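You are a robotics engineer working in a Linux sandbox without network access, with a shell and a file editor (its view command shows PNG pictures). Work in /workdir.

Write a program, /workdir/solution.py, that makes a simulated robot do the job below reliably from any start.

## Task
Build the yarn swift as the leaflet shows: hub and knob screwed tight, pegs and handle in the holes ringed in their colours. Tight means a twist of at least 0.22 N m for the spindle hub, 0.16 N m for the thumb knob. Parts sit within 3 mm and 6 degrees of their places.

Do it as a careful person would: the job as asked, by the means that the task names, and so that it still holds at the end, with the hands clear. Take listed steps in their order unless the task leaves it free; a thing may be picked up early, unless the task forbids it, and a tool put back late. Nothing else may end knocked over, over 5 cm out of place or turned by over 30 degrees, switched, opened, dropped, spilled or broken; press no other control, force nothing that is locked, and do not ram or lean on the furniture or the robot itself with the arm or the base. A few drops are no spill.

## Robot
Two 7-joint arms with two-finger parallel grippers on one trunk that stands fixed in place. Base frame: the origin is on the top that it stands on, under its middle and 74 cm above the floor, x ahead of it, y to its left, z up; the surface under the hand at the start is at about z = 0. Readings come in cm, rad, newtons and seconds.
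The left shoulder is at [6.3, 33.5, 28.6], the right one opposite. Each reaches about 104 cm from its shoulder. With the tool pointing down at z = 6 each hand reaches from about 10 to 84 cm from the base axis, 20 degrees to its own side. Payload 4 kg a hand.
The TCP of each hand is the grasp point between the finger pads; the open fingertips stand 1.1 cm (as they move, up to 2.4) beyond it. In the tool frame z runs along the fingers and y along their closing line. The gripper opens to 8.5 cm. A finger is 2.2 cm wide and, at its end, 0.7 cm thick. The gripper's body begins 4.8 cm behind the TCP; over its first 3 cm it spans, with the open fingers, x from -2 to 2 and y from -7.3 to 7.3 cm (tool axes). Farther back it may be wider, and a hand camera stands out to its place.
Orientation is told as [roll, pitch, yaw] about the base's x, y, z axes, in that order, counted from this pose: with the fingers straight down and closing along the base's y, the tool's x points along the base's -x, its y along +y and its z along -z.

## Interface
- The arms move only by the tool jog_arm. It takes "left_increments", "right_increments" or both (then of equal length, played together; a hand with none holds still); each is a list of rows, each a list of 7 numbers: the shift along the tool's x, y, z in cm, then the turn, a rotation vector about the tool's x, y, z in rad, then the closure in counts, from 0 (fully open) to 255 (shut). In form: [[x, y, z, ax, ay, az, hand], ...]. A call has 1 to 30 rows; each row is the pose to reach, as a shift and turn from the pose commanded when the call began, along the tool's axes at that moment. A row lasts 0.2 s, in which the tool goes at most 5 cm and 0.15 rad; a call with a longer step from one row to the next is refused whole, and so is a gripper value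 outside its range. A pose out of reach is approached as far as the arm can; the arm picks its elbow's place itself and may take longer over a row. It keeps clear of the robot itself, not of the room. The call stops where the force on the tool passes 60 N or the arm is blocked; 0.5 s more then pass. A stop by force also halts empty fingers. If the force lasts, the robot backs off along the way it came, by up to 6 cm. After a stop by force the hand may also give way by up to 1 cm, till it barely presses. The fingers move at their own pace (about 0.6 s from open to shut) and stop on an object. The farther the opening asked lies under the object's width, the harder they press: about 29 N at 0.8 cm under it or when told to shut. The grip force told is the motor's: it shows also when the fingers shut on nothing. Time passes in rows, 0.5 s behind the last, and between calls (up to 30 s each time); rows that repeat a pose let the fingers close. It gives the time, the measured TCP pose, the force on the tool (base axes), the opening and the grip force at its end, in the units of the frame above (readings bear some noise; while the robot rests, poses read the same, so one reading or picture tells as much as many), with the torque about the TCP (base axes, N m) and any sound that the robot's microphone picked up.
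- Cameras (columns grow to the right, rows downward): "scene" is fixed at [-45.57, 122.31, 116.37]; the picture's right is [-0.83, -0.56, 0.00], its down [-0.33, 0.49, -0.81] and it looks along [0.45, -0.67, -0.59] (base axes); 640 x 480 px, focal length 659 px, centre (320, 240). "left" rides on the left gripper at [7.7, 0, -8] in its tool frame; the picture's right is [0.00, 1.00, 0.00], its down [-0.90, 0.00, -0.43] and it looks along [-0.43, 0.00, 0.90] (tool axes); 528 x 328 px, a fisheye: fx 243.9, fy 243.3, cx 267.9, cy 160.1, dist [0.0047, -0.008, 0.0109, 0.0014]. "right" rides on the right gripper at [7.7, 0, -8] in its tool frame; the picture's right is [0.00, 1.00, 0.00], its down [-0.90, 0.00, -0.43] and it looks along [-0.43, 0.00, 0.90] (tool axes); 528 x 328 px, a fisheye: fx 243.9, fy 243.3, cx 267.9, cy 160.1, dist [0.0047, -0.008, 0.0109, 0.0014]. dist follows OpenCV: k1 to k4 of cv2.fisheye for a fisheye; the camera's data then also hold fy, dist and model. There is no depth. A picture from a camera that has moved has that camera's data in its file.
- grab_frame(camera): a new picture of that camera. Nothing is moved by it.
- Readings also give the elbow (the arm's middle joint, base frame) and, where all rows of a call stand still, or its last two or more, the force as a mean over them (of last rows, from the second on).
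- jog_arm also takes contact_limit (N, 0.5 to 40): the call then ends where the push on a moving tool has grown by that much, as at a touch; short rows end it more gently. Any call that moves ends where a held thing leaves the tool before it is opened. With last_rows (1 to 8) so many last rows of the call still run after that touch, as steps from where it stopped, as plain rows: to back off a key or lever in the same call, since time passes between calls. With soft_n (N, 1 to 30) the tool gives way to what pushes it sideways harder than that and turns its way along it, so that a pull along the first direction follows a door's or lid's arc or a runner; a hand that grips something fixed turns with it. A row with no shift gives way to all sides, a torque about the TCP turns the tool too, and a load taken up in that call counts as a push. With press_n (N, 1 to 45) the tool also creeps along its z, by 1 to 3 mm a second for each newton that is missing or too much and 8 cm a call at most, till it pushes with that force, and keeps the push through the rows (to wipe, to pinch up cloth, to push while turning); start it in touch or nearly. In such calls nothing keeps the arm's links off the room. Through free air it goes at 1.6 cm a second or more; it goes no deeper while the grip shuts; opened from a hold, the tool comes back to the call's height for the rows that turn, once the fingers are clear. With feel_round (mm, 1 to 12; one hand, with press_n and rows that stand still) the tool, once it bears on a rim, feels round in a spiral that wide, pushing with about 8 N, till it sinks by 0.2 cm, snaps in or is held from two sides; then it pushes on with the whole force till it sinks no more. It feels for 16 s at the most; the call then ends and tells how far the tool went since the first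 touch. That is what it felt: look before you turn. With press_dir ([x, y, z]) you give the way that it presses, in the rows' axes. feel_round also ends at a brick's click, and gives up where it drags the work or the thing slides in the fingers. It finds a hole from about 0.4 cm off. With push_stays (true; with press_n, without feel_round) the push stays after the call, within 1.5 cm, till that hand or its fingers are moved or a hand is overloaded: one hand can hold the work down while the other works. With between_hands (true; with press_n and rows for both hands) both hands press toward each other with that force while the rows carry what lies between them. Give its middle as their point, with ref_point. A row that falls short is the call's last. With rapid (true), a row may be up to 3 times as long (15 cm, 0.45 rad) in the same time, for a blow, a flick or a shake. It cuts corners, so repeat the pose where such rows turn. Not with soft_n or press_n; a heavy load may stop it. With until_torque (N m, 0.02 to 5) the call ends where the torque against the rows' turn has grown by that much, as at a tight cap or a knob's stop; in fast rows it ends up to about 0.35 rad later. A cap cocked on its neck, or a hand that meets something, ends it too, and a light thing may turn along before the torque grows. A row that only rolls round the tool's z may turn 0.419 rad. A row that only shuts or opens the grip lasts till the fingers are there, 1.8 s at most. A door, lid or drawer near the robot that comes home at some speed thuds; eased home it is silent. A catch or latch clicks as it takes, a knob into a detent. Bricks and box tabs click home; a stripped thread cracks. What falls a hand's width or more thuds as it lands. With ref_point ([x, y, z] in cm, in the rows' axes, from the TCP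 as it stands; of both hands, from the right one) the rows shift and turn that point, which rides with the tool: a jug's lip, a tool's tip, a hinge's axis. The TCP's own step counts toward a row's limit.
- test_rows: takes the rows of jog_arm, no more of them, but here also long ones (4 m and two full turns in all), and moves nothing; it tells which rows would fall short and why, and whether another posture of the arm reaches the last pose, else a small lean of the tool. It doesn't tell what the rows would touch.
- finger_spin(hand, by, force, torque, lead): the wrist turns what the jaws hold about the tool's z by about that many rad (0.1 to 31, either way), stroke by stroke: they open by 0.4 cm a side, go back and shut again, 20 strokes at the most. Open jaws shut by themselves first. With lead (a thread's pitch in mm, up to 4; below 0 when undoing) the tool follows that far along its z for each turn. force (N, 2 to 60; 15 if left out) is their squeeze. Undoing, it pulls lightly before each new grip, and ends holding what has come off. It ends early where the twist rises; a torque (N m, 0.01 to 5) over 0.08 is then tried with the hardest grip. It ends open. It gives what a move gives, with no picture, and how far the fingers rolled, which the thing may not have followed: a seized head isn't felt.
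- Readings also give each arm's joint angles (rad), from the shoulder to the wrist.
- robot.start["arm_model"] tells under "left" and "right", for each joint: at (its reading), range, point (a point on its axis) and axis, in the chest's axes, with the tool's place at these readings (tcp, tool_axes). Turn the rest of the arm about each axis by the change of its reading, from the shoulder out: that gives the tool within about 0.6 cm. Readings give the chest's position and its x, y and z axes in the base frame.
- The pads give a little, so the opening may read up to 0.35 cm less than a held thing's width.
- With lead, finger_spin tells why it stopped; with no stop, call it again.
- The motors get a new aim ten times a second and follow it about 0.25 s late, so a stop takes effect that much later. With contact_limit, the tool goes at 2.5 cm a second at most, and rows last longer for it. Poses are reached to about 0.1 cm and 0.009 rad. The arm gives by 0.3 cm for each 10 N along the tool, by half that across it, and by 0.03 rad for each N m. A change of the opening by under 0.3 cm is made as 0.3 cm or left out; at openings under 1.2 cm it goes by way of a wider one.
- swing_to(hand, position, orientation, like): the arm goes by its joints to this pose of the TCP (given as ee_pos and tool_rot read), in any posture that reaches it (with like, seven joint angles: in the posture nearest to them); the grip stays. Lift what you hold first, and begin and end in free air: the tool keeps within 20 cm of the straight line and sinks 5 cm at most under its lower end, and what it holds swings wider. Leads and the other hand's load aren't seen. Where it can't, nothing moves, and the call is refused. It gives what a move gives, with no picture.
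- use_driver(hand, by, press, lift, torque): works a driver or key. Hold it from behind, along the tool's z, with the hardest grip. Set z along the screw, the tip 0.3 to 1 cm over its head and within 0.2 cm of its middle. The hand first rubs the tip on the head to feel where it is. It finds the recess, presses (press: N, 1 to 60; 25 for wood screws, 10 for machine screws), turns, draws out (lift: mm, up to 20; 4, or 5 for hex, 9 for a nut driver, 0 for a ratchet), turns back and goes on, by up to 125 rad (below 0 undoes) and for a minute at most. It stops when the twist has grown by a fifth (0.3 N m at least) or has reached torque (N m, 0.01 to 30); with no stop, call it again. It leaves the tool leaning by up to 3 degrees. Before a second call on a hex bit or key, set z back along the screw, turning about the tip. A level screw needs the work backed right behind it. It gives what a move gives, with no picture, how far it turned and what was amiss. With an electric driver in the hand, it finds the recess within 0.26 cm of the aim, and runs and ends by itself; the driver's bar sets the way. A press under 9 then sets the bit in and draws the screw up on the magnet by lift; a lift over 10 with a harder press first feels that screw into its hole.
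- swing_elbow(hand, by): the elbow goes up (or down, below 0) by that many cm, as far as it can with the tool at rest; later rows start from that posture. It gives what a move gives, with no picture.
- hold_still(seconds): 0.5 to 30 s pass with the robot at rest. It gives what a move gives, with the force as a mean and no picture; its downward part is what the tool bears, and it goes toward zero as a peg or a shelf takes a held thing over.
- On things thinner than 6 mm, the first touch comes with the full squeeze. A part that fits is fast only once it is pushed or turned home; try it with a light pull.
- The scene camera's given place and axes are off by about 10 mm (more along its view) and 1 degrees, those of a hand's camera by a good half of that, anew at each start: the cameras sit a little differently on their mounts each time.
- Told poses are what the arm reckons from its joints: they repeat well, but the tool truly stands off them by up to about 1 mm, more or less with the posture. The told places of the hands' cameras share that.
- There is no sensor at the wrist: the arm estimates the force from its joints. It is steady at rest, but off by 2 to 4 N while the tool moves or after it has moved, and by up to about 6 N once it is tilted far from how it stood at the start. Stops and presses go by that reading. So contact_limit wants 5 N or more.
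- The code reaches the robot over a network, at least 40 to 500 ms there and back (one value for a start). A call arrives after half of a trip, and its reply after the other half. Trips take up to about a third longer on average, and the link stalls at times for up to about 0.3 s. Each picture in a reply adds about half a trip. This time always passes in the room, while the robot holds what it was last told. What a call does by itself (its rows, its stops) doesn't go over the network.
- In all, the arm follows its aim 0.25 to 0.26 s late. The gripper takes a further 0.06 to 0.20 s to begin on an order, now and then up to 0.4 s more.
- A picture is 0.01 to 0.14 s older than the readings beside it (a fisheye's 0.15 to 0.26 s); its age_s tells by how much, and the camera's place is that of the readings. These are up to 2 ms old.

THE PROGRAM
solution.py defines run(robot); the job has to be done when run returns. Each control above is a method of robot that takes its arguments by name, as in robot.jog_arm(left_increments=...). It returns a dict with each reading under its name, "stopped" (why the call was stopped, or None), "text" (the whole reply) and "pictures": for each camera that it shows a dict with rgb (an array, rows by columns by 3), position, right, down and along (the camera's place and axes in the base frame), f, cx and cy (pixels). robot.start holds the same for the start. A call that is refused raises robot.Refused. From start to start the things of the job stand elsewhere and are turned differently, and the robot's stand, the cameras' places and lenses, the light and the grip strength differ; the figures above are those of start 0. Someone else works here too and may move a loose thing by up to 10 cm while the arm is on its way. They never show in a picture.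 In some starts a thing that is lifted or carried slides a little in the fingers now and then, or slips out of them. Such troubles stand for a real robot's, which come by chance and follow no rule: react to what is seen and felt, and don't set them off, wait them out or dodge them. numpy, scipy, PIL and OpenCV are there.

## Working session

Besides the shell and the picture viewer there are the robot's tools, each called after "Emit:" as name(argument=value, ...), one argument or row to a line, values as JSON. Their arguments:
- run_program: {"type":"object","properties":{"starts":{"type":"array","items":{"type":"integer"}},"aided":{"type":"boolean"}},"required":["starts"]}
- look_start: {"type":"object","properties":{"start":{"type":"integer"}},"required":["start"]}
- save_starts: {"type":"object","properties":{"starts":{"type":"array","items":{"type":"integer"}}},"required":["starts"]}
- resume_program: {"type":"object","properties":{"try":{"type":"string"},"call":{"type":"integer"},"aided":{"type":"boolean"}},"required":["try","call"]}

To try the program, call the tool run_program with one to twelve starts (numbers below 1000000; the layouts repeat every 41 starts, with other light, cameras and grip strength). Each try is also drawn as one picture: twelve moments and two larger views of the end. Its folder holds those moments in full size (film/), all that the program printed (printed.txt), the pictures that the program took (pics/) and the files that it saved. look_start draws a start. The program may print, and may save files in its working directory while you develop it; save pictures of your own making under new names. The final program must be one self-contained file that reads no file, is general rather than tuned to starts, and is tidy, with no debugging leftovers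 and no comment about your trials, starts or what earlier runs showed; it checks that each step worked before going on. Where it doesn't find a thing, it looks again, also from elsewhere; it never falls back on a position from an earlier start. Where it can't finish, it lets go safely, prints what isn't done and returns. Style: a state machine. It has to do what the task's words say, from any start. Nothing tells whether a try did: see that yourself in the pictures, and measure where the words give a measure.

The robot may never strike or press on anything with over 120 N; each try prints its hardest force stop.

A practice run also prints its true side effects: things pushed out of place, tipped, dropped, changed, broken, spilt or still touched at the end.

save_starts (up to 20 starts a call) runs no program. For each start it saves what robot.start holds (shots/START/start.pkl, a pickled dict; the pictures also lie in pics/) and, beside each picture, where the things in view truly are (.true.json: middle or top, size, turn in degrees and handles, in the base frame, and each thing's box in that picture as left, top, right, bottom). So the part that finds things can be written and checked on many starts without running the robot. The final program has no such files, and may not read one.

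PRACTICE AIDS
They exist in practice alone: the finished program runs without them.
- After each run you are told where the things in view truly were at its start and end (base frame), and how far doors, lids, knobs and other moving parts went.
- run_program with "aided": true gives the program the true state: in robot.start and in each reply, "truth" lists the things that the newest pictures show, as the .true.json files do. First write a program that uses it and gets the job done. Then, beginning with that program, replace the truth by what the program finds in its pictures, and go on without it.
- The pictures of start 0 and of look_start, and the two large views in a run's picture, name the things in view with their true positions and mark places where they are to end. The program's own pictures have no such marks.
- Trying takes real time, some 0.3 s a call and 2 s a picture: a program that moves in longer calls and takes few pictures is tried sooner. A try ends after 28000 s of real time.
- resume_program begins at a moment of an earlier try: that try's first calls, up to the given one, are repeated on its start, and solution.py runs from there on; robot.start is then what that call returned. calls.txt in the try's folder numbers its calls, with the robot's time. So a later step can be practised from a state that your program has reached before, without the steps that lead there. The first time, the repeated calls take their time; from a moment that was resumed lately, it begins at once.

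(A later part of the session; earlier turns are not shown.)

```bash
cd /workdir; cat src/f_plan.py
```

```text
# ---------------------------------------------------------------- the leaflet's steps

class Step(NamedTuple):
    part: str
    on: str  # the part by which its place is told
    place: np.ndarray
    entry: float = 0.0  # how far above its place it first meets the work
    thread: float = 0.0  # how far above its place it rests before it is screwed down
    tight: float = 0.0

    @property
    def has_tenon(self):
        return self.part in ("skein peg", "winding handle")

    def lookout_pose(self, tool):
        """From where the tool lines the part up: a tenon has to be seen clear of the painted ring of its colour."""
        above = shifted(tool, UP * (self.entry - self.thread + 2.5))
        return shifted(above, 2 * UP - 1.3 * heading(azimuth(tool[:3, 0]))) if self.has_tenon else above


ARMS = ("upper arm", "lower arm")
HUB_TOP = FOOT_HEIGHT + HUB_HEIGHT
ARM_LEVEL = HUB_TOP + RING_HEIGHT
KNOB_LEVEL = ARM_LEVEL + ARM_HEIGHT + RING_HEIGHT
SPINDLE_TOP = FOOT_HEIGHT + SPINDLE_LENGTH

STEPS = [
    Step("studded foot bar", "site", np.eye(4)),
    Step("cross foot bar", "studded foot bar", flat_pose(0, 0, 0, np.pi / 2), STUD_TOP - FOOT_HEIGHT / 2),
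    Step("spindle hub", "studded foot bar", flat_pose(0, 0, FOOT_HEIGHT), STUD_TOP - FOOT_HEIGHT, 0.7, 0.22),
    Step("bearing ring", "studded foot bar", flat_pose(0, 0, HUB_TOP), SPINDLE_TOP - HUB_TOP),
    Step("lower arm", "studded foot bar", flat_pose(0, 0, ARM_LEVEL), SPINDLE_TOP - ARM_LEVEL),
    Step("upper arm", "lower arm", flat_pose(0, 0, 0, np.pi / 2), SPINDLE_TOP - ARM_LEVEL - ARM_HEIGHT / 2),
    Step("bearing ring", "studded foot bar", flat_pose(0, 0, KNOB_LEVEL - RING_HEIGHT), SPINDLE_TOP - KNOB_LEVEL + RING_HEIGHT),
    Step("thumb knob", "studded foot bar", flat_pose(0, 0, KNOB_LEVEL), SPINDLE_TOP - KNOB_LEVEL, 0.85, 0.16),
    *[Step("skein peg", arm, flat_pose(side * PEG_HOLE, 0, ARM_HEIGHT - TENON), TENON)
      for arm in ARMS[::-1] for side in (1, -1)],
    Step("winding handle", "upper arm", flat_pose(HANDLE_HOLE, 0, ARM_HEIGHT - TENON), TENON),
]

# The half sizes that the four bars cover, seen from above in the site's axes, in the order in which they are built.
FOOTPRINTS = {"studded foot bar": (13, 1.8), "cross foot bar": (1.8, 13), "lower arm": (20, 1.5), "upper arm": (1.5, 20)}
# How many of these bars are built while a thing still has to be kept clear of them; four for all others.
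BARS_BEFORE = {"studded foot bar": 0, "cross foot bar": 1, "spindle hub": 2, "lower arm": 2, "peg block": 2, "upper arm": 3}


# ---------------------------------------------------------------- grasps

# Each part's width between the pads, and the levels on the standing part between which the pads hold it.
GRIPS = {"studded foot bar": (3.6, 0.5, 2.7), "cross foot bar": (3.6, 0.5, 2.7), "lower arm": (3.0, 0.35, 2.2),
         "upper arm": (3.0, 0.35, 2.2), "spindle hub": (3.58, 1.3, 3.0), "bearing ring": (3.1, 0.1, 0.8),
         "thumb knob": (3.4, 0.3, 1.9), "skein peg": (1.35, 3.6, 7.0), "winding handle": (2.2, 2.7, 4.7)}
LYING_GRIPS = {"spindle hub": (1.7, 1.4), "bearing ring": (0.4, 0.6), "thumb knob": (1.2, 0.9), "skein peg": (5.0, 1.0),
               "winding handle": (3.7, 1.0)}
# The costs of holding a bar so far from its middle, and of leaning the hand by so many degrees over a lying part.
BAR_OFFSETS = {3.5: 0.0, 5.0: 0.7, -3.5: 1.0, 7.0: 3.0, -6.0: 3.0}
BAR_ENDS = {11.0: 2.0, -11.0: 2.0, 14.5: 2.5, -14.5: 2.5, 18.0: 3.0, -18.0: 3.0}
LYING_LEANS = {-45: 0.8, -35: 0.3, -28: 1.5, -15: 0.5, 0: 0.0, 15: 0.5, 45: 0.3, 55: 0.0}
LOOK_HEIGHT, TIPPING = 7.0, deg(50)


class Grasp(NamedTuple):
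    tool: np.ndarray
    width: float
    cost: float


class Move(NamedTuple):
    """A part, who takes it and how, and where it is to go."""
    part: Part
    hand: Hand
    hold: np.ndarray  # the part's pose in the tool frame
    width: float
    opening: float
    goal: np.ndarray = None
    lifted: bool = True


def pad_pose(centre, yaw, lean, width, lowest, band):
    """The tool pose whose pads reach down to the lowest level and, within the band of levels, are centred on the point."""
    x, z = np.meshgrid(np.linspace(-1.1, 1.1, 23), fingertip(width) - np.linspace(0, 3.0, 31))
    T = tool_pose((0, 0, 0), yaw, lean)
    pad = apply(T, np.c_[x.ravel(), 0 * x.ravel(), z.ravel()])
    lift = lowest - pad[:, 2].min()
    middle = pad[(band[0] <= pad[:, 2] + lift) & (pad[:, 2] + lift <= band[1])].mean(0)
    return shifted(T, (centre[0] - middle[0], centre[1] - middle[1], lift))


def grasps(part, lifted=True):
    """The ways to take hold of the part as it lies; a bar that isn't to be lifted may be held far from its middle."""
    level = Part(part.name, resting(part.shape, levelled(part), 0, 0))
    offsets = BAR_OFFSETS if lifted else {x: cost for x, cost in (BAR_OFFSETS | BAR_ENDS).items() if abs(x) < part.shape.size[0] / 2 - 1.5}
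    return [grasp._replace(tool=part.pose @ inverse(level.pose) @ grasp.tool) for grasp in level_grasps(level, offsets)]


def level_grasps(part, offsets):
    """The grasps of a part that rests on the table; a bar that has to be tipped over is held by its upper edges only."""
    width, low, high = GRIPS[part.name]
    origin, axis = part.pose[:3, 3], part.pose[:3, 2]
    if part.shape.is_turned and abs(axis[2]) < 0.7:
        along, depth = LYING_GRIPS[part.name]
        centre = origin + along * axis
        return [Grasp(pad_pose(centre, azimuth(axis) + flip, deg(lean), width, max(0.12, centre[2] - depth), centre[2] + np.array([-0.2, 0.2])),
                      width, cost) for flip in (0, np.pi) for lean, cost in LYING_LEANS.items()]
    if not part.shape.is_turned:
        if not part.upright:
            width = width if abs(axis[2]) > 0.7 else part.shape.boxes[0, 1, 2]
            high = apply(part.pose, part.shape.solids[0].corners)[:, 2].max()
            low = high - 1.1
        ways = [(part.middle + heading(part.yaw + flip) * offset, part.yaw + flip, lean, cost + (lean / 22) ** 2)
                for flip in (0, np.pi) for offset, cost in offsets.items() for lean in (0, -15, 15, -30, 30)]
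    else:
        yaws = deg(np.arange(0, 360, 15))
        leans = (0, -15, 15, -28, 28, -40, 40) if axis[2] > 0 else (-45, 45, -35, 55)
        ways = [(origin, yaw, lean, (lean / 20) ** 2 * (axis[2] > 0)) for yaw in yaws for lean in leans]
    return [Grasp(pad_pose(centre, yaw, deg(lean), width, low, (low, high)), width, cost) for centre, yaw, lean, cost in ways]


def righted(T, angle=0.0):
    """The rotation of T after the least turn that leaves its z axis at that angle from the vertical."""
    axis = np.cross(T[:3, 2], UP)
    return turn(axis / max(norm(axis), 1e-9) * (np.arctan2(norm(axis), T[2, 2]) - angle)) @ T[:3, :3]


def is_like(a, b):
    return norm(a[:3, 3] - b[:3, 3]) < 2 and norm(rotvec(inverse(a) @ b)) < 0.3


def is_tipped(part, T):
    """Whether the pose has a bar on one of its long edges, about to fall over."""
    return not part.shape.is_turned and 0.5 < abs(T[2, 1]) < 0.87


def box_gap(boxes, T, points, limit):
    """The least distance, up to the limit, from the boxes at pose T to the points (x, y, z and a margin of their own)."""
    local = (points[:, :3] - T[:3, 3]) @ T[:3, :3]
    near = ((local > boxes[:, 0].min(0) - limit - 1) & (local < boxes[:, 1].max(0) + limit + 1)).all(1)
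    outside = np.maximum(np.maximum(boxes[:, None, 0] - local[near], local[near] - boxes[:, None, 1]), 0)
    return (norm(outside) - points[near, 3]).min(initial=limit)


def box_corners(boxes, T):
    picks = np.array(list(itertools.product((0, 1), repeat=3)))
    return apply(T, boxes[:, picks, np.arange(3)].reshape(-1, 3))


def crowding(gap):
    return 6 * max(0.0, 1 - gap) ** 2 if gap > 0.12 else np.inf


def ease(hand, points):
    """A rough cost of working straight down at the points."""
    radius = norm(points[..., :2] - hand.base[:2])
    return np.where((24 < radius) & (radius < 69), np.maximum(0, np.maximum((33 - radius) / 5, (radius - 57) / 6)) ** 2, np.inf)


def rim(part):
    """A few points round the part, seen from above, and last of all its middle."""
    hull = cv2.convexHull(apply(part.pose, part.shape.corners)[:, :2].astype(np.float32))[:, 0]
    hull = np.vstack([hull, hull[:1]])
    length = np.r_[0, np.cumsum(norm(np.diff(hull, axis=0)))]
    marks = np.linspace(0, length[-1], int(length[-1] / 2) + 5)
    return np.vstack([np.c_[np.interp(marks, length, hull[:, 0]), np.interp(marks, length, hull[:, 1])], part.middle[:2]])


def room_left(name, points, bars):
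    """By how much a thing's rim, in the site's axes, keeps clear enough of those bars to be fetched; below 0 it doesn't."""
    room = np.full(points.shape[:-2], np.inf)
    for bar in bars:
        gaps = norm(np.maximum(np.abs(points) - FOOTPRINTS[bar], 0))
        room = np.minimum(room, gaps.min(-1) - 2.5)
        if bar in ARMS and name in GRIPS:
            room = np.minimum(room, gaps[..., -1] - (8.5 if name == "upper arm" else 7.0))
    return room


def bars_before(name):
    return list(FOOTPRINTS)[:BARS_BEFORE.get(name, 4)]


# ---------------------------------------------------------------- the scene and plans in it

class Scene:
    """What is known of the table and the things on it."""

    def __init__(self, hands):
        self.hands = hands
        self.table, self.site = None, None
        self.leaflet, self.block = Part("leaflet"), Part("peg block")
        self.fixtures = [self.leaflet, Part("trunk", np.eye(4))] + [Part("arm base", pose(hand.base)) for hand in hands]
        self.loose, self.built, self.todo = [Part(step.part) for step in STEPS], [], list(STEPS)
        self.tried = []  # the hand and the tool pose of each grasp so far; one that is due again didn't work

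    @property
    def things(self):
        return [part for part in [*self.fixtures, self.block, *self.loose, *self.built] if part.pose is not None]

    def part(self, name):
        return next(part for part in self.built + self.loose if part.name == name)

    def place(self, step):
        return (self.site if step.on == "site" else self.part(step.on).pose) @ step.place

    def lift(self, part, step):
        """How far the part stands above the step's place; infinite unless it is upright and right over it."""
        place = self.place(step)
        off = part.pose[:3, 3] - place[:3, 3]
        in_line = part.shape.is_turned or abs(wrap(part.yaw - azimuth(place[:, 0]), np.pi)) < deg(5)
        return off[2] if in_line and part.upright and norm(off[:2]) < 1.0 and off[2] > -1.0 else np.inf

    def on_table(self, points, margin=0.0):
        return (np.abs((points[..., :2] - self.table[:2, 3]) @ self.table[:2, :2]) < TABLE_HALF - margin).all(-1)

    def obstacles(self, *without):
        clouds = [(part.cloud, 0.7 * (part in self.fixtures)) for part in self.things if part not in without]
        return np.vstack([np.c_[cloud, np.full(len(cloud), margin)] for cloud, margin in clouds])

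    def gap(self, boxes, T, obstacles, limit=2.0):
        """The room round the boxes at pose T: to the obstacles, the wall and whatever stands beside the table."""
        corners = apply(inverse(self.table), box_corners(boxes, T))
        beside = np.maximum(TABLE_HALF[1] + 14 - np.abs(corners[:, 1]), corners[:, 2] - 28)
        return min(box_gap(boxes, T, obstacles, limit), TABLE_HALF[0] - 2 - corners[:, 0].max(), beside.min())

    def shaft_gap(self, tool, opening, obstacles):
        """The room that the gripper has on its way straight down to the pose."""
        boxes = gripper_boxes(opening)
        return min(self.gap(boxes, shifted(tool, UP * lift), obstacles) for lift in (0.4, 2.5, 5.0, 8.0))

    def grip_room(self, part, grasp, obstacles):
        """The cost and the opening with which the fingers best get round the part."""
        boxes = gripper_boxes(grasp.width)
        own = np.c_[part.cloud, np.zeros(len(part.cloud))]
        if box_corners(boxes[[1, 2, 3, 5, 6, 7, 8, 9, 10, 11]], grasp.tool)[:, 2].min() < 0.1 or box_gap(boxes[8:], grasp.tool, own, 1) < 0.1:
            return np.inf, 0
        best = (np.inf, 0)
        for spare, cost in ((1.8, 0), (1.0, 0.8), (0.45, 3.0)):
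            if cost < best[0]:
                best = min(best, (cost + crowding(self.shaft_gap(grasp.tool, grasp.width + spare, obstacles)), grasp.width + spare))
        return best

    def drop_room(self, move, obstacles):
        """The cost of the gripper's closeness to other things where it lets go."""
        tool, boxes = move.goal @ inverse(move.hold), gripper_boxes(move.width)
        lowest = box_corners(boxes, tool)[:, 2].min()
        if lowest < -0.9 or box_corners(boxes[8:], tool)[:, 2].min() < 0.1:
            return np.inf
        return crowding(self.shaft_gap(tool, move.width + 0.8, obstacles)) + max(0, -3 * lowest)

    def goal_costs(self, move, goals):
        """The move once for each goal (cost, pose) that the hand can bring the part to, with its cost."""
        for cost, goal in goals:
            tool = goal @ inverse(move.hold)
            cost += move.hand.strain(tool) if abs(tool[2, 1]) < 0.25 or is_tipped(move.part, goal) else np.inf
            if cost < np.inf:
                yield cost + max(0, tool[2, 2] + 0.7) * 3, move._replace(goal=goal)

    def moves(self, part, goals, busy, straight, lifted):
        """The ways to bring the part to one of the goals, the cheapest first; busy is the hand that is at work."""
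        obstacles, queue, order, rooms, given = self.obstacles(part), [], itertools.count(), {}, []

        def push(cost, *entry):
            if cost < np.inf:
                heapq.heappush(queue, (cost, next(order), *entry))

        for index, grasp in enumerate(grasps(part, lifted)):
            hold = inverse(grasp.tool) @ part.pose
            for hand in self.hands if not straight or hold[2, 2] < -0.995 else ():
                strain = max(hand.strain(grasp.tool), hand.strain(shifted(grasp.tool, UP * LOOK_HEIGHT)))
                travel = 0.15 * abs(hand.coordinates(grasp.tool)[3] - hand.here[3]) + 0.5 * (hand is not busy)
                failures = sum(other is hand and is_like(T, grasp.tool) for other, T in self.tried)
                push(grasp.cost + strain + travel + 2 * failures, "grip", (index, hand), Move(part, hand, hold, grasp.width, 0, lifted=lifted), grasp)
        while queue:
            cost, _, stage, key, move, grasp = heapq.heappop(queue)
            if stage == "grip":
                if key[0] not in rooms:
                    rooms[key[0]] = self.grip_room(part, grasp, obstacles)
                push(cost + rooms[key[0]][0], "goal", key, move._replace(opening=rooms[key[0]][1]), grasp)
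            elif stage == "goal":
                twist = move.hand.coordinates(grasp.tool)[3]
                for extra, option in self.goal_costs(move, goals):
                    end_twist = move.hand.coordinates(option.goal @ inverse(move.hold))[3]
                    extra += 0.15 * abs(end_twist - twist) + 2 * straight * max(0, deg(225) - end_twist)
                    push(cost + extra, "drop", key, option, grasp)
            elif given.count(key) >= 2:
                continue
            elif stage == "drop":
                push(cost + self.drop_room(move, obstacles), "ready", key, move, grasp)
            else:
                given.append(key)
                DEV["cost"] = cost  # dev
                yield move

    def seats(self, step, part):
        """The poses (cost, pose) in which the part counts as fitted."""
        place = shifted(self.place(step), UP * step.thread)
        if part.shape.is_turned:
            return [(0.0, pose(place[:3, 3], turn(UP * yaw) @ righted(part.pose))) for yaw in deg(np.arange(0, 360, 15))]
        seats = [place, place @ flat_pose(0, 0, 0, np.pi)]
        crank = np.array([HANDLE_HOLE, 0, 0])
        return [(min(3.0, *(ease(hand, apply(T, crank)) for hand in self.hands)) * (part.name == "upper arm"), T) for T in seats]

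    def spots(self, part, lying=False):
        """Poses (cost, pose) on the table in which the part is out of the way and easy to take up again.

        A turned part is stood upright; if it stands on its head, or is to stay lying, it is laid on its side.
        A bar with the wrong side up is set on an edge, from which it can fall over towards the right one.
        """
        if not part.shape.is_turned:
            level = turn(-UP * part.yaw) @ levelled(part)
            tipped = [turn([roll, 0, 0]) @ level for roll in (-TIPPING, TIPPING)]
            rotations = [level] if level[2, 2] > 0.7 else [R for R in tipped if R[2, 2] > level[2, 2]]
            yaws, spins = deg(np.arange(0, 180, 15)), (0, np.pi)
        else:
            if part.pose[2, 2] < -0.7:
                rotations = [part.pose[:3, :3] @ turn(heading(a) * np.pi / 2) for a in deg(np.arange(0, 360, 45))]
            else:
                rotations = [righted(part.pose, np.pi / 2 * lying)]
            yaws, spins = [0.0], deg(np.arange(0, 360, 30))
        model = Part(part.name, resting(part.shape, rotations[0], 0, 0))
        points = rim(model)
        if part.shape.is_turned:
            points = np.vstack([[heading(a)[:2] * norm(points).max() for a in deg(np.arange(0, 360, 45))], (0, 0)])
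        x, y, yaw = (a.ravel() for a in np.meshgrid(np.arange(6, 66, 2.0), np.arange(-60, 61, 2.0), yaws))
        c, s = np.cos(yaw)[:, None], np.sin(yaw)[:, None]
        world = np.dstack([x[:, None] + c * points[:, 0] - s * points[:, 1], y[:, None] + s * points[:, 0] + c * points[:, 1]])
        free = self.distances(world, part).min(1)
        room = room_left(part.name, (world - self.site[:2, 3]) @ self.site[:2, :2], bars_before(part.name))
        eases = np.array([ease(hand, world[:, -1]) for hand in self.hands])
        cost = (norm(world[:, -1] - part.middle[:2]) / 25 + (np.maximum(0, 7 - free) / 3) ** 2 + np.maximum(0, 2 - room) / 2
                + eases.min(0) + np.minimum(eases.max(0), 4) / 4)
        cost[(free < 2.5) | (room < 0.3) | ~self.on_table(world, 4).all(1)] = np.inf
        goals = []
        for _ in range(16 if lying else 8):
            k = cost.argmin()
            if cost[k] < np.inf:
                goals += [(cost[k], resting(part.shape, turn(UP * (yaw[k] + spin)) @ R, x[k], y[k])) for R in rotations for spin in spins]
                cost[np.hypot(x - x[k], y - y[k]) + 10 * np.abs(wrap(yaw - yaw[k], np.pi)) < 7] = np.inf
        obstacles = self.obstacles(part)
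        goals = [(cost, T) for cost, T in goals if not part.has_lain(T)]
        return [(cost + 2 * self.taking_cost(Part(part.name, T), obstacles), T) for cost, T in goals] if lying else goals

    def slides(self, part):
        """Poses (cost, pose) to which a bar can be slid along the table, and in which there is room to grip its middle."""
        obstacles, goals = self.obstacles(part), []
        least = min(0.6, self.gap(part.shape.boxes, part.pose, obstacles) - 0.1)
        for angle in part.yaw + deg(np.arange(0, 360, 45)):
            for way in np.arange(1.5, 14, 1.5):
                T = shifted(part.pose, heading(angle) * way)
                if self.gap(part.shape.boxes, T, obstacles) < least or not self.on_table(apply(T, part.shape.middle), 6):
                    break
                if way % 3 == 0 and not part.has_lain(T):
                    goals.append((way / 4 + self.taking_cost(Part(part.name, T), obstacles), T))
        return goals

    def taking_cost(self, part, obstacles):
        """The cost of the best grasp of the part; one that lies on its side needs a grasp with which it can be stood upright."""
        options = [(grasp.cost + min(max(hand.strain(shifted(grasp.tool, UP * lift)) for lift in (0, LOOK_HEIGHT)) for hand in self.hands), grasp)
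                   for grasp in grasps(part) if not part.shape.is_turned or grasp.tool[:3, 2] @ part.pose[:3, 2] < -0.55]
        best = np.inf
        for cost, grasp in sorted(options, key=lambda option: option[0]):
            if cost < min(best, 3.5):
                best = min(best, cost + self.grip_room(part, grasp, obstacles)[0])
        return best

    def distances(self, points, without):
        """How far each point lies from the nearest thing, seen from above."""
        def cells(points):
            return tuple(np.moveaxis(np.clip(2 * points[..., :2] + 200, 0, 399).astype(int), -1, 0))

        free = np.ones((400, 400), np.uint8)
        free[cells(self.obstacles(without))] = 0
        return cv2.distanceTransform(free, cv2.DIST_L2, 5)[cells(points)] / 2

    def best_site(self):
        """Where to build: in easy reach of both hands, with room for the arms and little to clear away."""
        bar = self.part("studded foot bar")
        grid = np.meshgrid(np.arange(20, 47, 1.5), np.arange(-27, 28, 1.5), deg(np.arange(0, 180, 10)))
        x, y, yaw = (np.r_[own, values.ravel()] for own, values in zip((*bar.pose[:2, 3], bar.yaw), grid))
        centre, along, across = np.c_[x, y], np.c_[np.cos(yaw), np.sin(yaw)], np.c_[-np.sin(yaw), np.cos(yaw)]
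        cost = np.r_[0 if bar.upright else np.inf, np.full(len(x) - 1, 1.5)] + sum(np.minimum(ease(hand, centre), 8) for hand in self.hands)
        holes = [centre + side * PEG_HOLE * way for side in (-1, 1) for way in (along, across)]
        peg_hands = [hand for hand in self.hands if ease(hand, self.block.middle) < np.inf] or self.hands
        cost += sum(np.minimum(np.min([ease(hand, hole) for hand in peg_hands], 0), 8) for hole in holes) / 2
        cost += sum(30 * ~self.on_table(centre + side * 15 * way) for side in (-1, 1) for way in (along, across))
        rings = []
        for part in self.things:
            away = rim(part)[None] - centre[:, None]
            local = np.dstack([np.sum(away * along[:, None], 2), np.sum(away * across[:, None], 2)])
            room = room_left(part.name, local, bars_before(part.name))
            if part.name == "bearing ring":
                rings.append(room)
                room = room_left(part.name, local, bars_before("spindle hub"))
            if part in self.loose and part.name != "skein peg":
                cost += (room < 0) * (3 + part.shape.size[0] / 10) + 0.1 * np.clip(2 - room, 0, 2)
            else:
                cost += 10 * np.maximum(0, -room)
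                cost += (part is not self.block) * np.maximum(0, 22 - norm(away).min(1)) ** 2 / 8
        cost += 3 * (np.max(rings, 0) < 0)
        k = cost.argmin()
        note("site", x[k], y[k], np.degrees(yaw[k]), "cost", cost[k], "stays" * int(k == 0))  # dev
        return flat_pose(x[k], y[k], 0, yaw[k]), k == 0

    def room_of(self, part, bars):
        return room_left(part.name, (rim(part) - self.site[:2, 3]) @ self.site[:2, :2], bars)

    @property
    def arms(self):
        return [part for part in self.built if part.name in ARMS]

    @property
    def askew(self):
        """How far the arms are turned from their places over the foot bars."""
        return wrap(self.arms[0].yaw - self.built[0].yaw, np.pi)

    def about_spindle(self, angle):
        return self.site @ flat_pose(0, 0, 0, angle) @ inverse(self.site)

    def can_turn_arms(self, angle):
        obstacles = self.obstacles(*self.built)
        return all(self.gap(self.arms[0].shape.boxes, self.about_spindle(a + quarter) @ self.arms[0].pose, obstacles) > 0.5
                   for a in np.linspace(0, angle, 12) for quarter in (0, np.pi / 2))

    def freeing_turn(self, part):
        """A turn of the arms that leaves the part midway between two of them; None if there is none, or no use in it."""
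        away = (part.middle - self.site[:3, 3])[:2]
        if not self.arms or norm(away) > 30:
            return None
        angle = wrap(azimuth(away) - self.arms[0].yaw - np.pi / 4, np.pi / 2)
        return next((a for a in (angle, angle - np.sign(angle) * np.pi / 2) if abs(angle) > deg(8) and self.can_turn_arms(a)), None)

    def blockers(self, step):
        """The loose parts that have to be cleared away before the step."""
        return [part for part in self.loose if step.part in bars_before(part.name) and part.pose is not None and part.hole is None
                and self.room_of(part, [step.part]) < -0.7]

    def can_slide(self, move):
        """Whether the gripper has room on the straight way from the part to its goal."""
        obstacles = self.obstacles(move.part, *self.built * (move.part in self.built))
        way = densify([T @ inverse(move.hold) for T in (move.part.pose, move.goal)], 1.5)
        return all(self.gap(gripper_boxes(move.width), T, obstacles) > 0.1 for T in way)

    def route(self, hand, start, end, opening, load=None, hold=None):
        """Tool poses that lead from start to end (the hand's coordinates) over and round everything; None if none do."""
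        obstacles, boxes = self.obstacles(load), gripper_boxes(opening)

        def is_free(coordinates, margin=1.5):
            T = hand.place_of(coordinates)
            bodies = [(boxes, T)] + ([(load.shape.boxes, T @ hold)] if load else [])
            return all(box_corners(*body)[:, 2].min() > margin and self.gap(*body, obstacles) > margin for body in bodies)

        def at(coordinates, height):
            return np.r_[coordinates[:2], max(coordinates[2], height), coordinates[3:]]

        def clear_above(coordinates):
            return next((c for c in (at(coordinates, coordinates[2] + lift) for lift in (*range(8), *range(8, 26, 2))) if is_free(c, 1.9)), coordinates)

        def is_good(way):
            strains = (hand.strain(hand.place_of(c)) for c in way[::2])
            return all(strain < np.inf for strain in itertools.dropwhile(np.isinf, strains)) and all(map(is_free, way[1::2]))

        if load:
            way = np.array([clear_above(c) for c in between([start, end])])
            apart = np.abs(np.subtract.outer(*[np.arange(len(way))] * 2))
            way[:, 2] = (way[:, 2] - 1.5 * apart).max(1)
            if is_good(way) and all(map(is_free, way[2:-1:2])):
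                return [hand.place_of(c) for c in [*way, end]]
        first, last = clear_above(start), clear_above(end)
        options = []
        for height in (0, 10, 14, 18, 22, 27, 32, 38):
            options.append((height, [at(first, height), at(last, height)]))
            for share, radius in itertools.product((0.5, 0.1, 0.9), (40, 32, 50)):
                via = [np.array([start[0] + share * (end[0] - start[0]), radius, height, twist, 0, 0]) for twist in (start[3], end[3])]
                options.append((height + 12, [at(first, min(height, first[2] + 5)), *via, at(last, min(height, last[2] + 5))]))
        for _, keys in sorted(options, key=lambda option: option[0]):
            way = between(keys)
            if is_good(way):
                return [hand.place_of(c) for c in [*way, end]]
        return None


def between(keys):
    """Hand coordinates that lead evenly from one key to the next, about a row apart."""
    way = [keys[0]]
    for a, b in zip(keys, keys[1:]):
        change = b - a
        shift = norm(np.array([change[0] * max(a[1], b[1]), change[1], change[2]]))
        angle = norm(np.array([change[0] + change[3], change[4], change[5]]))
        count = int(max(shift / (0.9 * ROW_SHIFT), angle / (0.9 * ROW_TURN))) + 1
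        way += [a + change * k / count for k in range(1, count + 1)]
    return way
```

```bash
cd /workdir; cat src/g_watch.py
```

```text
# ---------------------------------------------------------------- keeping the scene up to date

BARS = (*ARMS, "studded foot bar", "cross foot bar")
SEARCH_ORDER = (*ARMS, "peg block", *BARS[2:], "spindle hub", "thumb knob", "winding handle", "bearing ring", "skein peg")
NUDGED = (0.3, 0.3, 0, 0, 0, 0.05)
IN_HAND = (0.15, 0.1, 0.15, 0.003, 0.03, 0.003)
SLID_IN_HAND = (1.0, 0.1, 1.0, 0.01, 0.3, 0.01)
SLIDE_DOUBT = 0.35  # by how much a slid pose has to suit the picture better before it is believed


class Lookout:
    """Brings the scene in line with the pictures."""

    def __init__(self, scene):
        self.scene = scene
        self.block_holes = BLOCK_HOLES[:4]

    @property
    def lost(self):
        scene = self.scene
        pegs_due = [part for part in scene.loose if part.name == "skein peg" and part.last_seen is None]
        parts = [part for part in [scene.block, *scene.loose] if part.pose is None and (scene.block.pose is not None or part not in pegs_due)]
        return sorted(parts, key=lambda part: SEARCH_ORDER.index(part.name))

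    @property
    def bars(self):
        return [part for part in self.scene.things if part.name in BARS]

    def is_plausible(self, part):
        return self.scene.on_table(part.middle, -1) and all(
            norm(other.cloud - part.middle).min() > (0.5 if part.has_fallen else 1.15) for other in self.scene.things if other is not part)

    def survey(self, views):
        """Find the table, the leaflet and the parts, correcting the cameras roughly on the way."""
        scene = self.scene
        for part in [scene.leaflet, scene.block, *scene.loose]:
            part.pose = part.last_seen = part.hole = None
        for hand in scene.hands:
            hand.table_tint = table_tint([view for view in views if view.hand is hand])
        for view in views:
            view.label()
        self.find_room(views)
        arms = [scene.part(name) for name in ARMS]
        for arm in arms:
            find(arm, views, scene.things, self.is_plausible, 0.3, stances(arm.shape)[:1])
        calibrate(self.bars, views, scene.things, (1.5, 0.8, 0.4))
        for arm in arms:
            arm.pose = None
        self.seek(views, 0.6, [part for part in self.lost if not part.shape.is_turned])
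        calibrate(self.bars, views, scene.things, (0.6, 0.3))
        self.find_room(views)
        self.seek(views, 0.65)

    def find_room(self, views):
        self.scene.table = find_table(views)
        self.scene.leaflet.pose = find_leaflet(views, azimuth(self.scene.table[:, 0]))

    def seek(self, views, least, parts=None):
        """Search the views for what is lost."""
        for part in parts or self.lost:
            if part is self.scene.block:
                self.find_block(views, least)
            elif not part.has_fallen:
                find(part, views, self.scene.things, self.is_plausible, least)
                note("find", part.name, part.pose is not None and part.middle, truth(part))  # dev
            elif not self.find_in_place(part, views):
                self.find_fallen(part, views, least)

    def find_fallen(self, part, views, least):
        """Search for a part that may lie any way up: on the table, else on something low, else on the swift's arms."""
        scene, best = self.scene, (least, None)
        for height in (0, 2.4, ARM_LEVEL + ARM_HEIGHT)[:2 + (len(scene.built) > 4)] if len(views) > 1 else ():
            rests = [shifted(stance, UP * height) for stance in stances(part.shape)]
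            part.pose = None
            score = find(part, views, scene.things, self.is_plausible, best[0] + 0.04 * (height > 0), rests, ASKEW if height else ON_TABLE)
            note("find fallen", part.name, height, score, part.pose is not None and part.middle, truth(part))  # dev
            best = max(best, (score, part.pose), key=lambda entry: entry[0])
            if best[0] > 0.82:
                break
        part.pose = best[1]
        if part.pose is not None:
            settle(part, views, scene.things)
            note("   settled", part.middle, part.pose[2, :3], truth(part))  # dev

    def find_in_place(self, part, views):
        """Look for a part that was lost near its place in the swift."""
        scene, step = self.scene, self.scene.todo[0]
        if part.name == step.part and step.entry and norm((part.last_seen - scene.place(step)[:3, 3])[:2]) < 4:
            if self.height_over(part, step, views, 0.68) is None:
                part.pose = None
        return part.pose is not None

    def find_block(self, views, least):
        """Find the peg block, and the holes in which its pegs stand."""
        scene, block = self.scene, self.scene.block
        pegs = [part for part in scene.loose if part.name == "skein peg" and part.pose is None and part.last_seen is None]
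        block.shape = filled_block(self.block_holes)
        score = find(block, views, scene.things, self.is_plausible, least)
        block.shape = SHAPES["peg block"]
        note("find block", score, block.pose is not None and block.middle, truth(block))  # dev
        if block.pose is not None:
            places = {x: block.pose @ flat_pose(x, 0, BLOCK_HEIGHT - TENON) for x in BLOCK_HOLES}
            holes = sorted(places, key=lambda x: -likeness(Part("skein peg", places[x]), views, scene.things)[0])
            for peg, x in zip(pegs, holes):
                peg.pose, peg.hole = places[x], x

    def lose(self, part):
        """Mark the part as lost; the peg block and the pegs in it are lost together."""
        if part is self.scene.block or part.hole is not None:
            pegs = [peg for peg in self.scene.loose if peg.hole is not None]
            part, self.block_holes = self.scene.block, [peg.hole for peg in pegs]
            for peg in pegs:
                peg.pose, peg.hole = None, None
        part.lose()

    def confirm(self, part, view):
        """Refine the part's pose from a close view; says whether it is there."""
        before, others = part.pose, self.scene.things
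        spread = (0.5, 0.5, 0, 0, 0, 0.02 if part.name != "thumb knob" and part.shape.is_turned and part.upright else 0.2)
        matched = fit(part, [view], others, spread, (1.0, 0.4, 0.15))
        score, sight = likeness(part, [view], others)
        note("confirm", part.name, "matched", matched, "like", score, "sight", sight, "moved", part.pose[:2, 3] - before[:2, 3], truth(part))  # dev
        if matched < 0.45 or score < 0.6:
            part.pose = before
        return part.pose is not before

    def notice_changes(self, view, busy):
        """Follow the loose things near the camera, and mark those as lost whose places are bare."""
        scene = self.scene
        for part in [scene.block, *scene.loose]:
            if part is busy or part.pose is None or part.hole is not None or norm(part.cloud[::10] - view.eye).min() > 35:
                continue
            score, sight = likeness(part, [view], scene.things)
            if sight > 0.3 and score < 0.3:
                note("gone?", part.name, score, sight, truth(part))  # dev
                self.lose(part)
            elif sight > 0.3 and part is not scene.block:
                before = part.pose
                if fit(part, [view], scene.things, NUDGED, (0.8, 0.3)) < 0.5:
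                    part.pose = before

    def riders(self, arm):
        return [part for part in self.scene.built if part.name == arm or part.shape.is_turned and part.step.on == arm]

    def set_swift(self, poses):
        for part, T in zip(self.scene.built, poses):
            part.pose = T
        self.scene.site = poses[0]

    def move_swift(self, parts, motion):
        self.set_swift([motion @ part.pose if part in parts else part.pose for part in self.scene.built])

    def track_swift(self, views):
        """Refine the pose of what is built, whose arms may have turned; says whether it is there."""
        scene, built = self.scene, self.scene.built
        if not built:
            return True
        lower, upper = self.riders("lower arm"), self.riders("upper arm")
        before = [part.pose for part in built]
        best = (0.0, before)
        for reaches, slack in (((0.5, 0.2, 0.1), 1), ((2.5, 1.0, 0.4, 0.15), 5)):
            self.set_swift(before)
            if lower and slack > 1:
                self.best_turn(lower + upper, views)
            axis = built[0].pose
            groups = [(built, axis, (0.3 * slack, 0.3 * slack, 0, 0, 0, 0.03 * slack)), (lower + upper, axis, (0, 0, 0, 0, 0, 0.1)),
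                      (lower, axis, (0.02, 0.02, 0, 0, 0, 0.01)), (upper, axis, (0.02, 0.02, 0, 0, 0, 0.01))]
            matched = fit_groups(built, views, scene.things, [group for group in groups if group[0]], reaches)
            scores, sights = np.array([likeness(part, views, scene.things) for part in built if part.name in BARS]).T
            score = np.average(scores, weights=sights ** 2)
            note("   swift matched", matched, "like", score, truth(*[p for p in built if p.name in BARS and p.name[0] != "c"]))  # dev
            if (score > 0.55 or matched > 0.85) and matched > max(0.45, best[0] + 0.05):
                best = (matched, [part.pose for part in built])
            if best[0] > 0.7:
                break
        self.set_swift(best[1])
        return best[0] > 0

    def best_turn(self, parts, views):
        """Turn the parts about the spindle to where the pictures show the arms."""
        axis, scores = self.scene.built[0].pose, []
        notch = axis @ flat_pose(0, 0, 0, deg(6)) @ inverse(axis)
        self.move_swift(parts, np.linalg.matrix_power(inverse(notch), 15))
        for k in range(-14, 16):
            self.move_swift(parts, notch)
            scores.append(sum(likeness(part, views, self.scene.things)[0] for part in parts if part.name in BARS) - 0.015 * abs(k))
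        self.move_swift(parts, np.linalg.matrix_power(inverse(notch), 29 - int(np.argmax(scores))))

    def find_swift(self, views):
        """Search for what is built by its uppermost bar."""
        scene = self.scene
        bar = [part for part in scene.built if part.name in BARS][-1]
        model, others = Part(bar.name), [part for part in scene.things if part not in scene.built]
        find(model, views, others, lambda part: norm(part.middle - bar.middle) < 25, 0.45, [pose(UP * bar.pose[2, 3])])
        if model.pose is None:
            return False
        flip = np.pi * (abs(wrap(model.yaw - bar.yaw)) > np.pi / 2)
        shift = model.pose @ flat_pose(0, 0, 0, flip) @ inverse(bar.pose)
        self.move_swift(scene.built, shift)
        found = self.track_swift(views)
        if not found:
            self.move_swift(scene.built, inverse(shift))
        return found

    def find_crank(self, views):
        """Reverse the upper arm if the pictures show its red ring at the other end, or none at this one."""
        arm, evidence = self.scene.part("upper arm"), 0.0
        ring = np.array([heading(angle) * 0.9 + (0, 0, ARM_HEIGHT) for angle in deg(np.arange(0, 360, 30))])
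        for view, end in itertools.product(views, (1, -1)):
            points = apply(arm.pose, ring + (end * HANDLE_HOLE, 0, 0))
            labels = view.labels_at(view.project(points)[None])[0]
            distance = norm(points - view.eye)
            first_met = cast(view.eye, (points - view.eye) / distance[:, None], [part.body for part in self.scene.things])[0]
            in_sight = (labels != HIDDEN) & (first_met > distance - 0.3) & (distance < 25)
            evidence += end * np.sum((labels[in_sight] == RED) - 0.3)
            trace("      crank end", end, in_sight.sum(), (labels[in_sight] == RED).sum(), distance.mean())  # dev
        note("   crank", evidence)  # dev
        if evidence < -1.5:
            arm.pose = arm.pose @ flat_pose(0, 0, 0, np.pi)

    def measure_hold(self, hand, view):
        """Refine how the load sits between the fingers, where it may have slid or turned; says whether it is seen there."""
        part, others = hand.load, self.scene.things
        pad, before = hand.pose @ pose((0, 0, fingertip(hand.opening) - 1.0)), part.pose
        matched = fit(part, [view], others, IN_HAND, (0.4, 0.15, 0.1), pad, 8)
        best = (matched + likeness(part, [view], others)[0], part.pose)
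        first = best[0]  # dev
        if matched < 0.75:
            starts = []
            for pitch, x, z in itertools.product(deg(np.arange(-80, 81, 10)), (-0.8, 0, 0.8), (0, 0.8)):
                part.pose = pad @ motion([x, 0, z, 0, pitch, 0]) @ inverse(pad) @ before
                starts.append((likeness(part, [view], others)[0] - 0.1 * abs(pitch), part.pose))
            least = best[0] + SLIDE_DOUBT
            for _, part.pose in [best] + sorted(starts, key=lambda start: -start[0])[:4]:
                score = fit(part, [view], others, SLID_IN_HAND, (1.0, 0.4, 0.15), pad) + likeness(part, [view], others)[0]
                if score > max(least, best[0]):
                    best = (score, part.pose)
        part.pose = best[1]
        change = inverse(pad) @ part.pose @ inverse(before) @ pad  # dev
        note("   hold", first, best[0], "slid", change[:3, 3], np.degrees(rotvec(change)[1]), truth(part))  # dev
        hand.hold = inverse(hand.pose) @ part.pose
        return best[0] > 0.9

    def sag(self, step, view):
        """How far the step's hole lies below its level: a tenon that bears on the rim pushes its arm down."""
        scene, arm = self.scene, self.scene.part(step.on)
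        before = arm.pose
        fit(arm, [view], scene.things, (0.1, 0.1, 0.05, 0.01, 0.1, 0.03), (1.0, 0.4, 0.15))
        sunk, arm.pose = scene.place(step)[2, 3], before
        return scene.place(step)[2, 3] - sunk

    def height_over(self, part, step, views, least=0.55):
        """How far the part sits above its place, on the upright line through it; None if it isn't seen there."""
        scene, starts = self.scene, []
        others = [other for other in scene.things if other is not part]
        place = scene.place(step)
        is_reversed = part.pose is not None and not part.shape.is_turned and part.pose[:3, 0] @ place[:3, 0] < 0
        flips = deg([0, 15, 30]) if part.name == "thumb knob" else (np.pi * is_reversed,)
        for lift, flip in itertools.product(np.arange(0, step.entry + 0.3, 0.5), flips):
            part.pose = place @ flat_pose(0, 0, lift, flip)
            starts.append((likeness(part, views, others)[0] - 0.03 * lift, part.pose))
        part.pose = max(starts, key=lambda start: start[0])[1]
        spread = (0.03, 0.03, 0.5, 0.01, 0.01, 0.01 if part.shape.is_turned and part.name != "thumb knob" else 0.2)
        matched = fit(part, views, others, spread, (0.8, 0.3, 0.1), pose(part.pose[:3, 3]))
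        score, sight = likeness(part, views, others)
        note("   sits", part.name, part.pose[:3, 3] - place[:3, 3], "matched", matched, "like", score, sight, truth(part))  # dev
        return part.pose[2, 3] - place[2, 3] if matched > least - 0.1 and score > least else None
```

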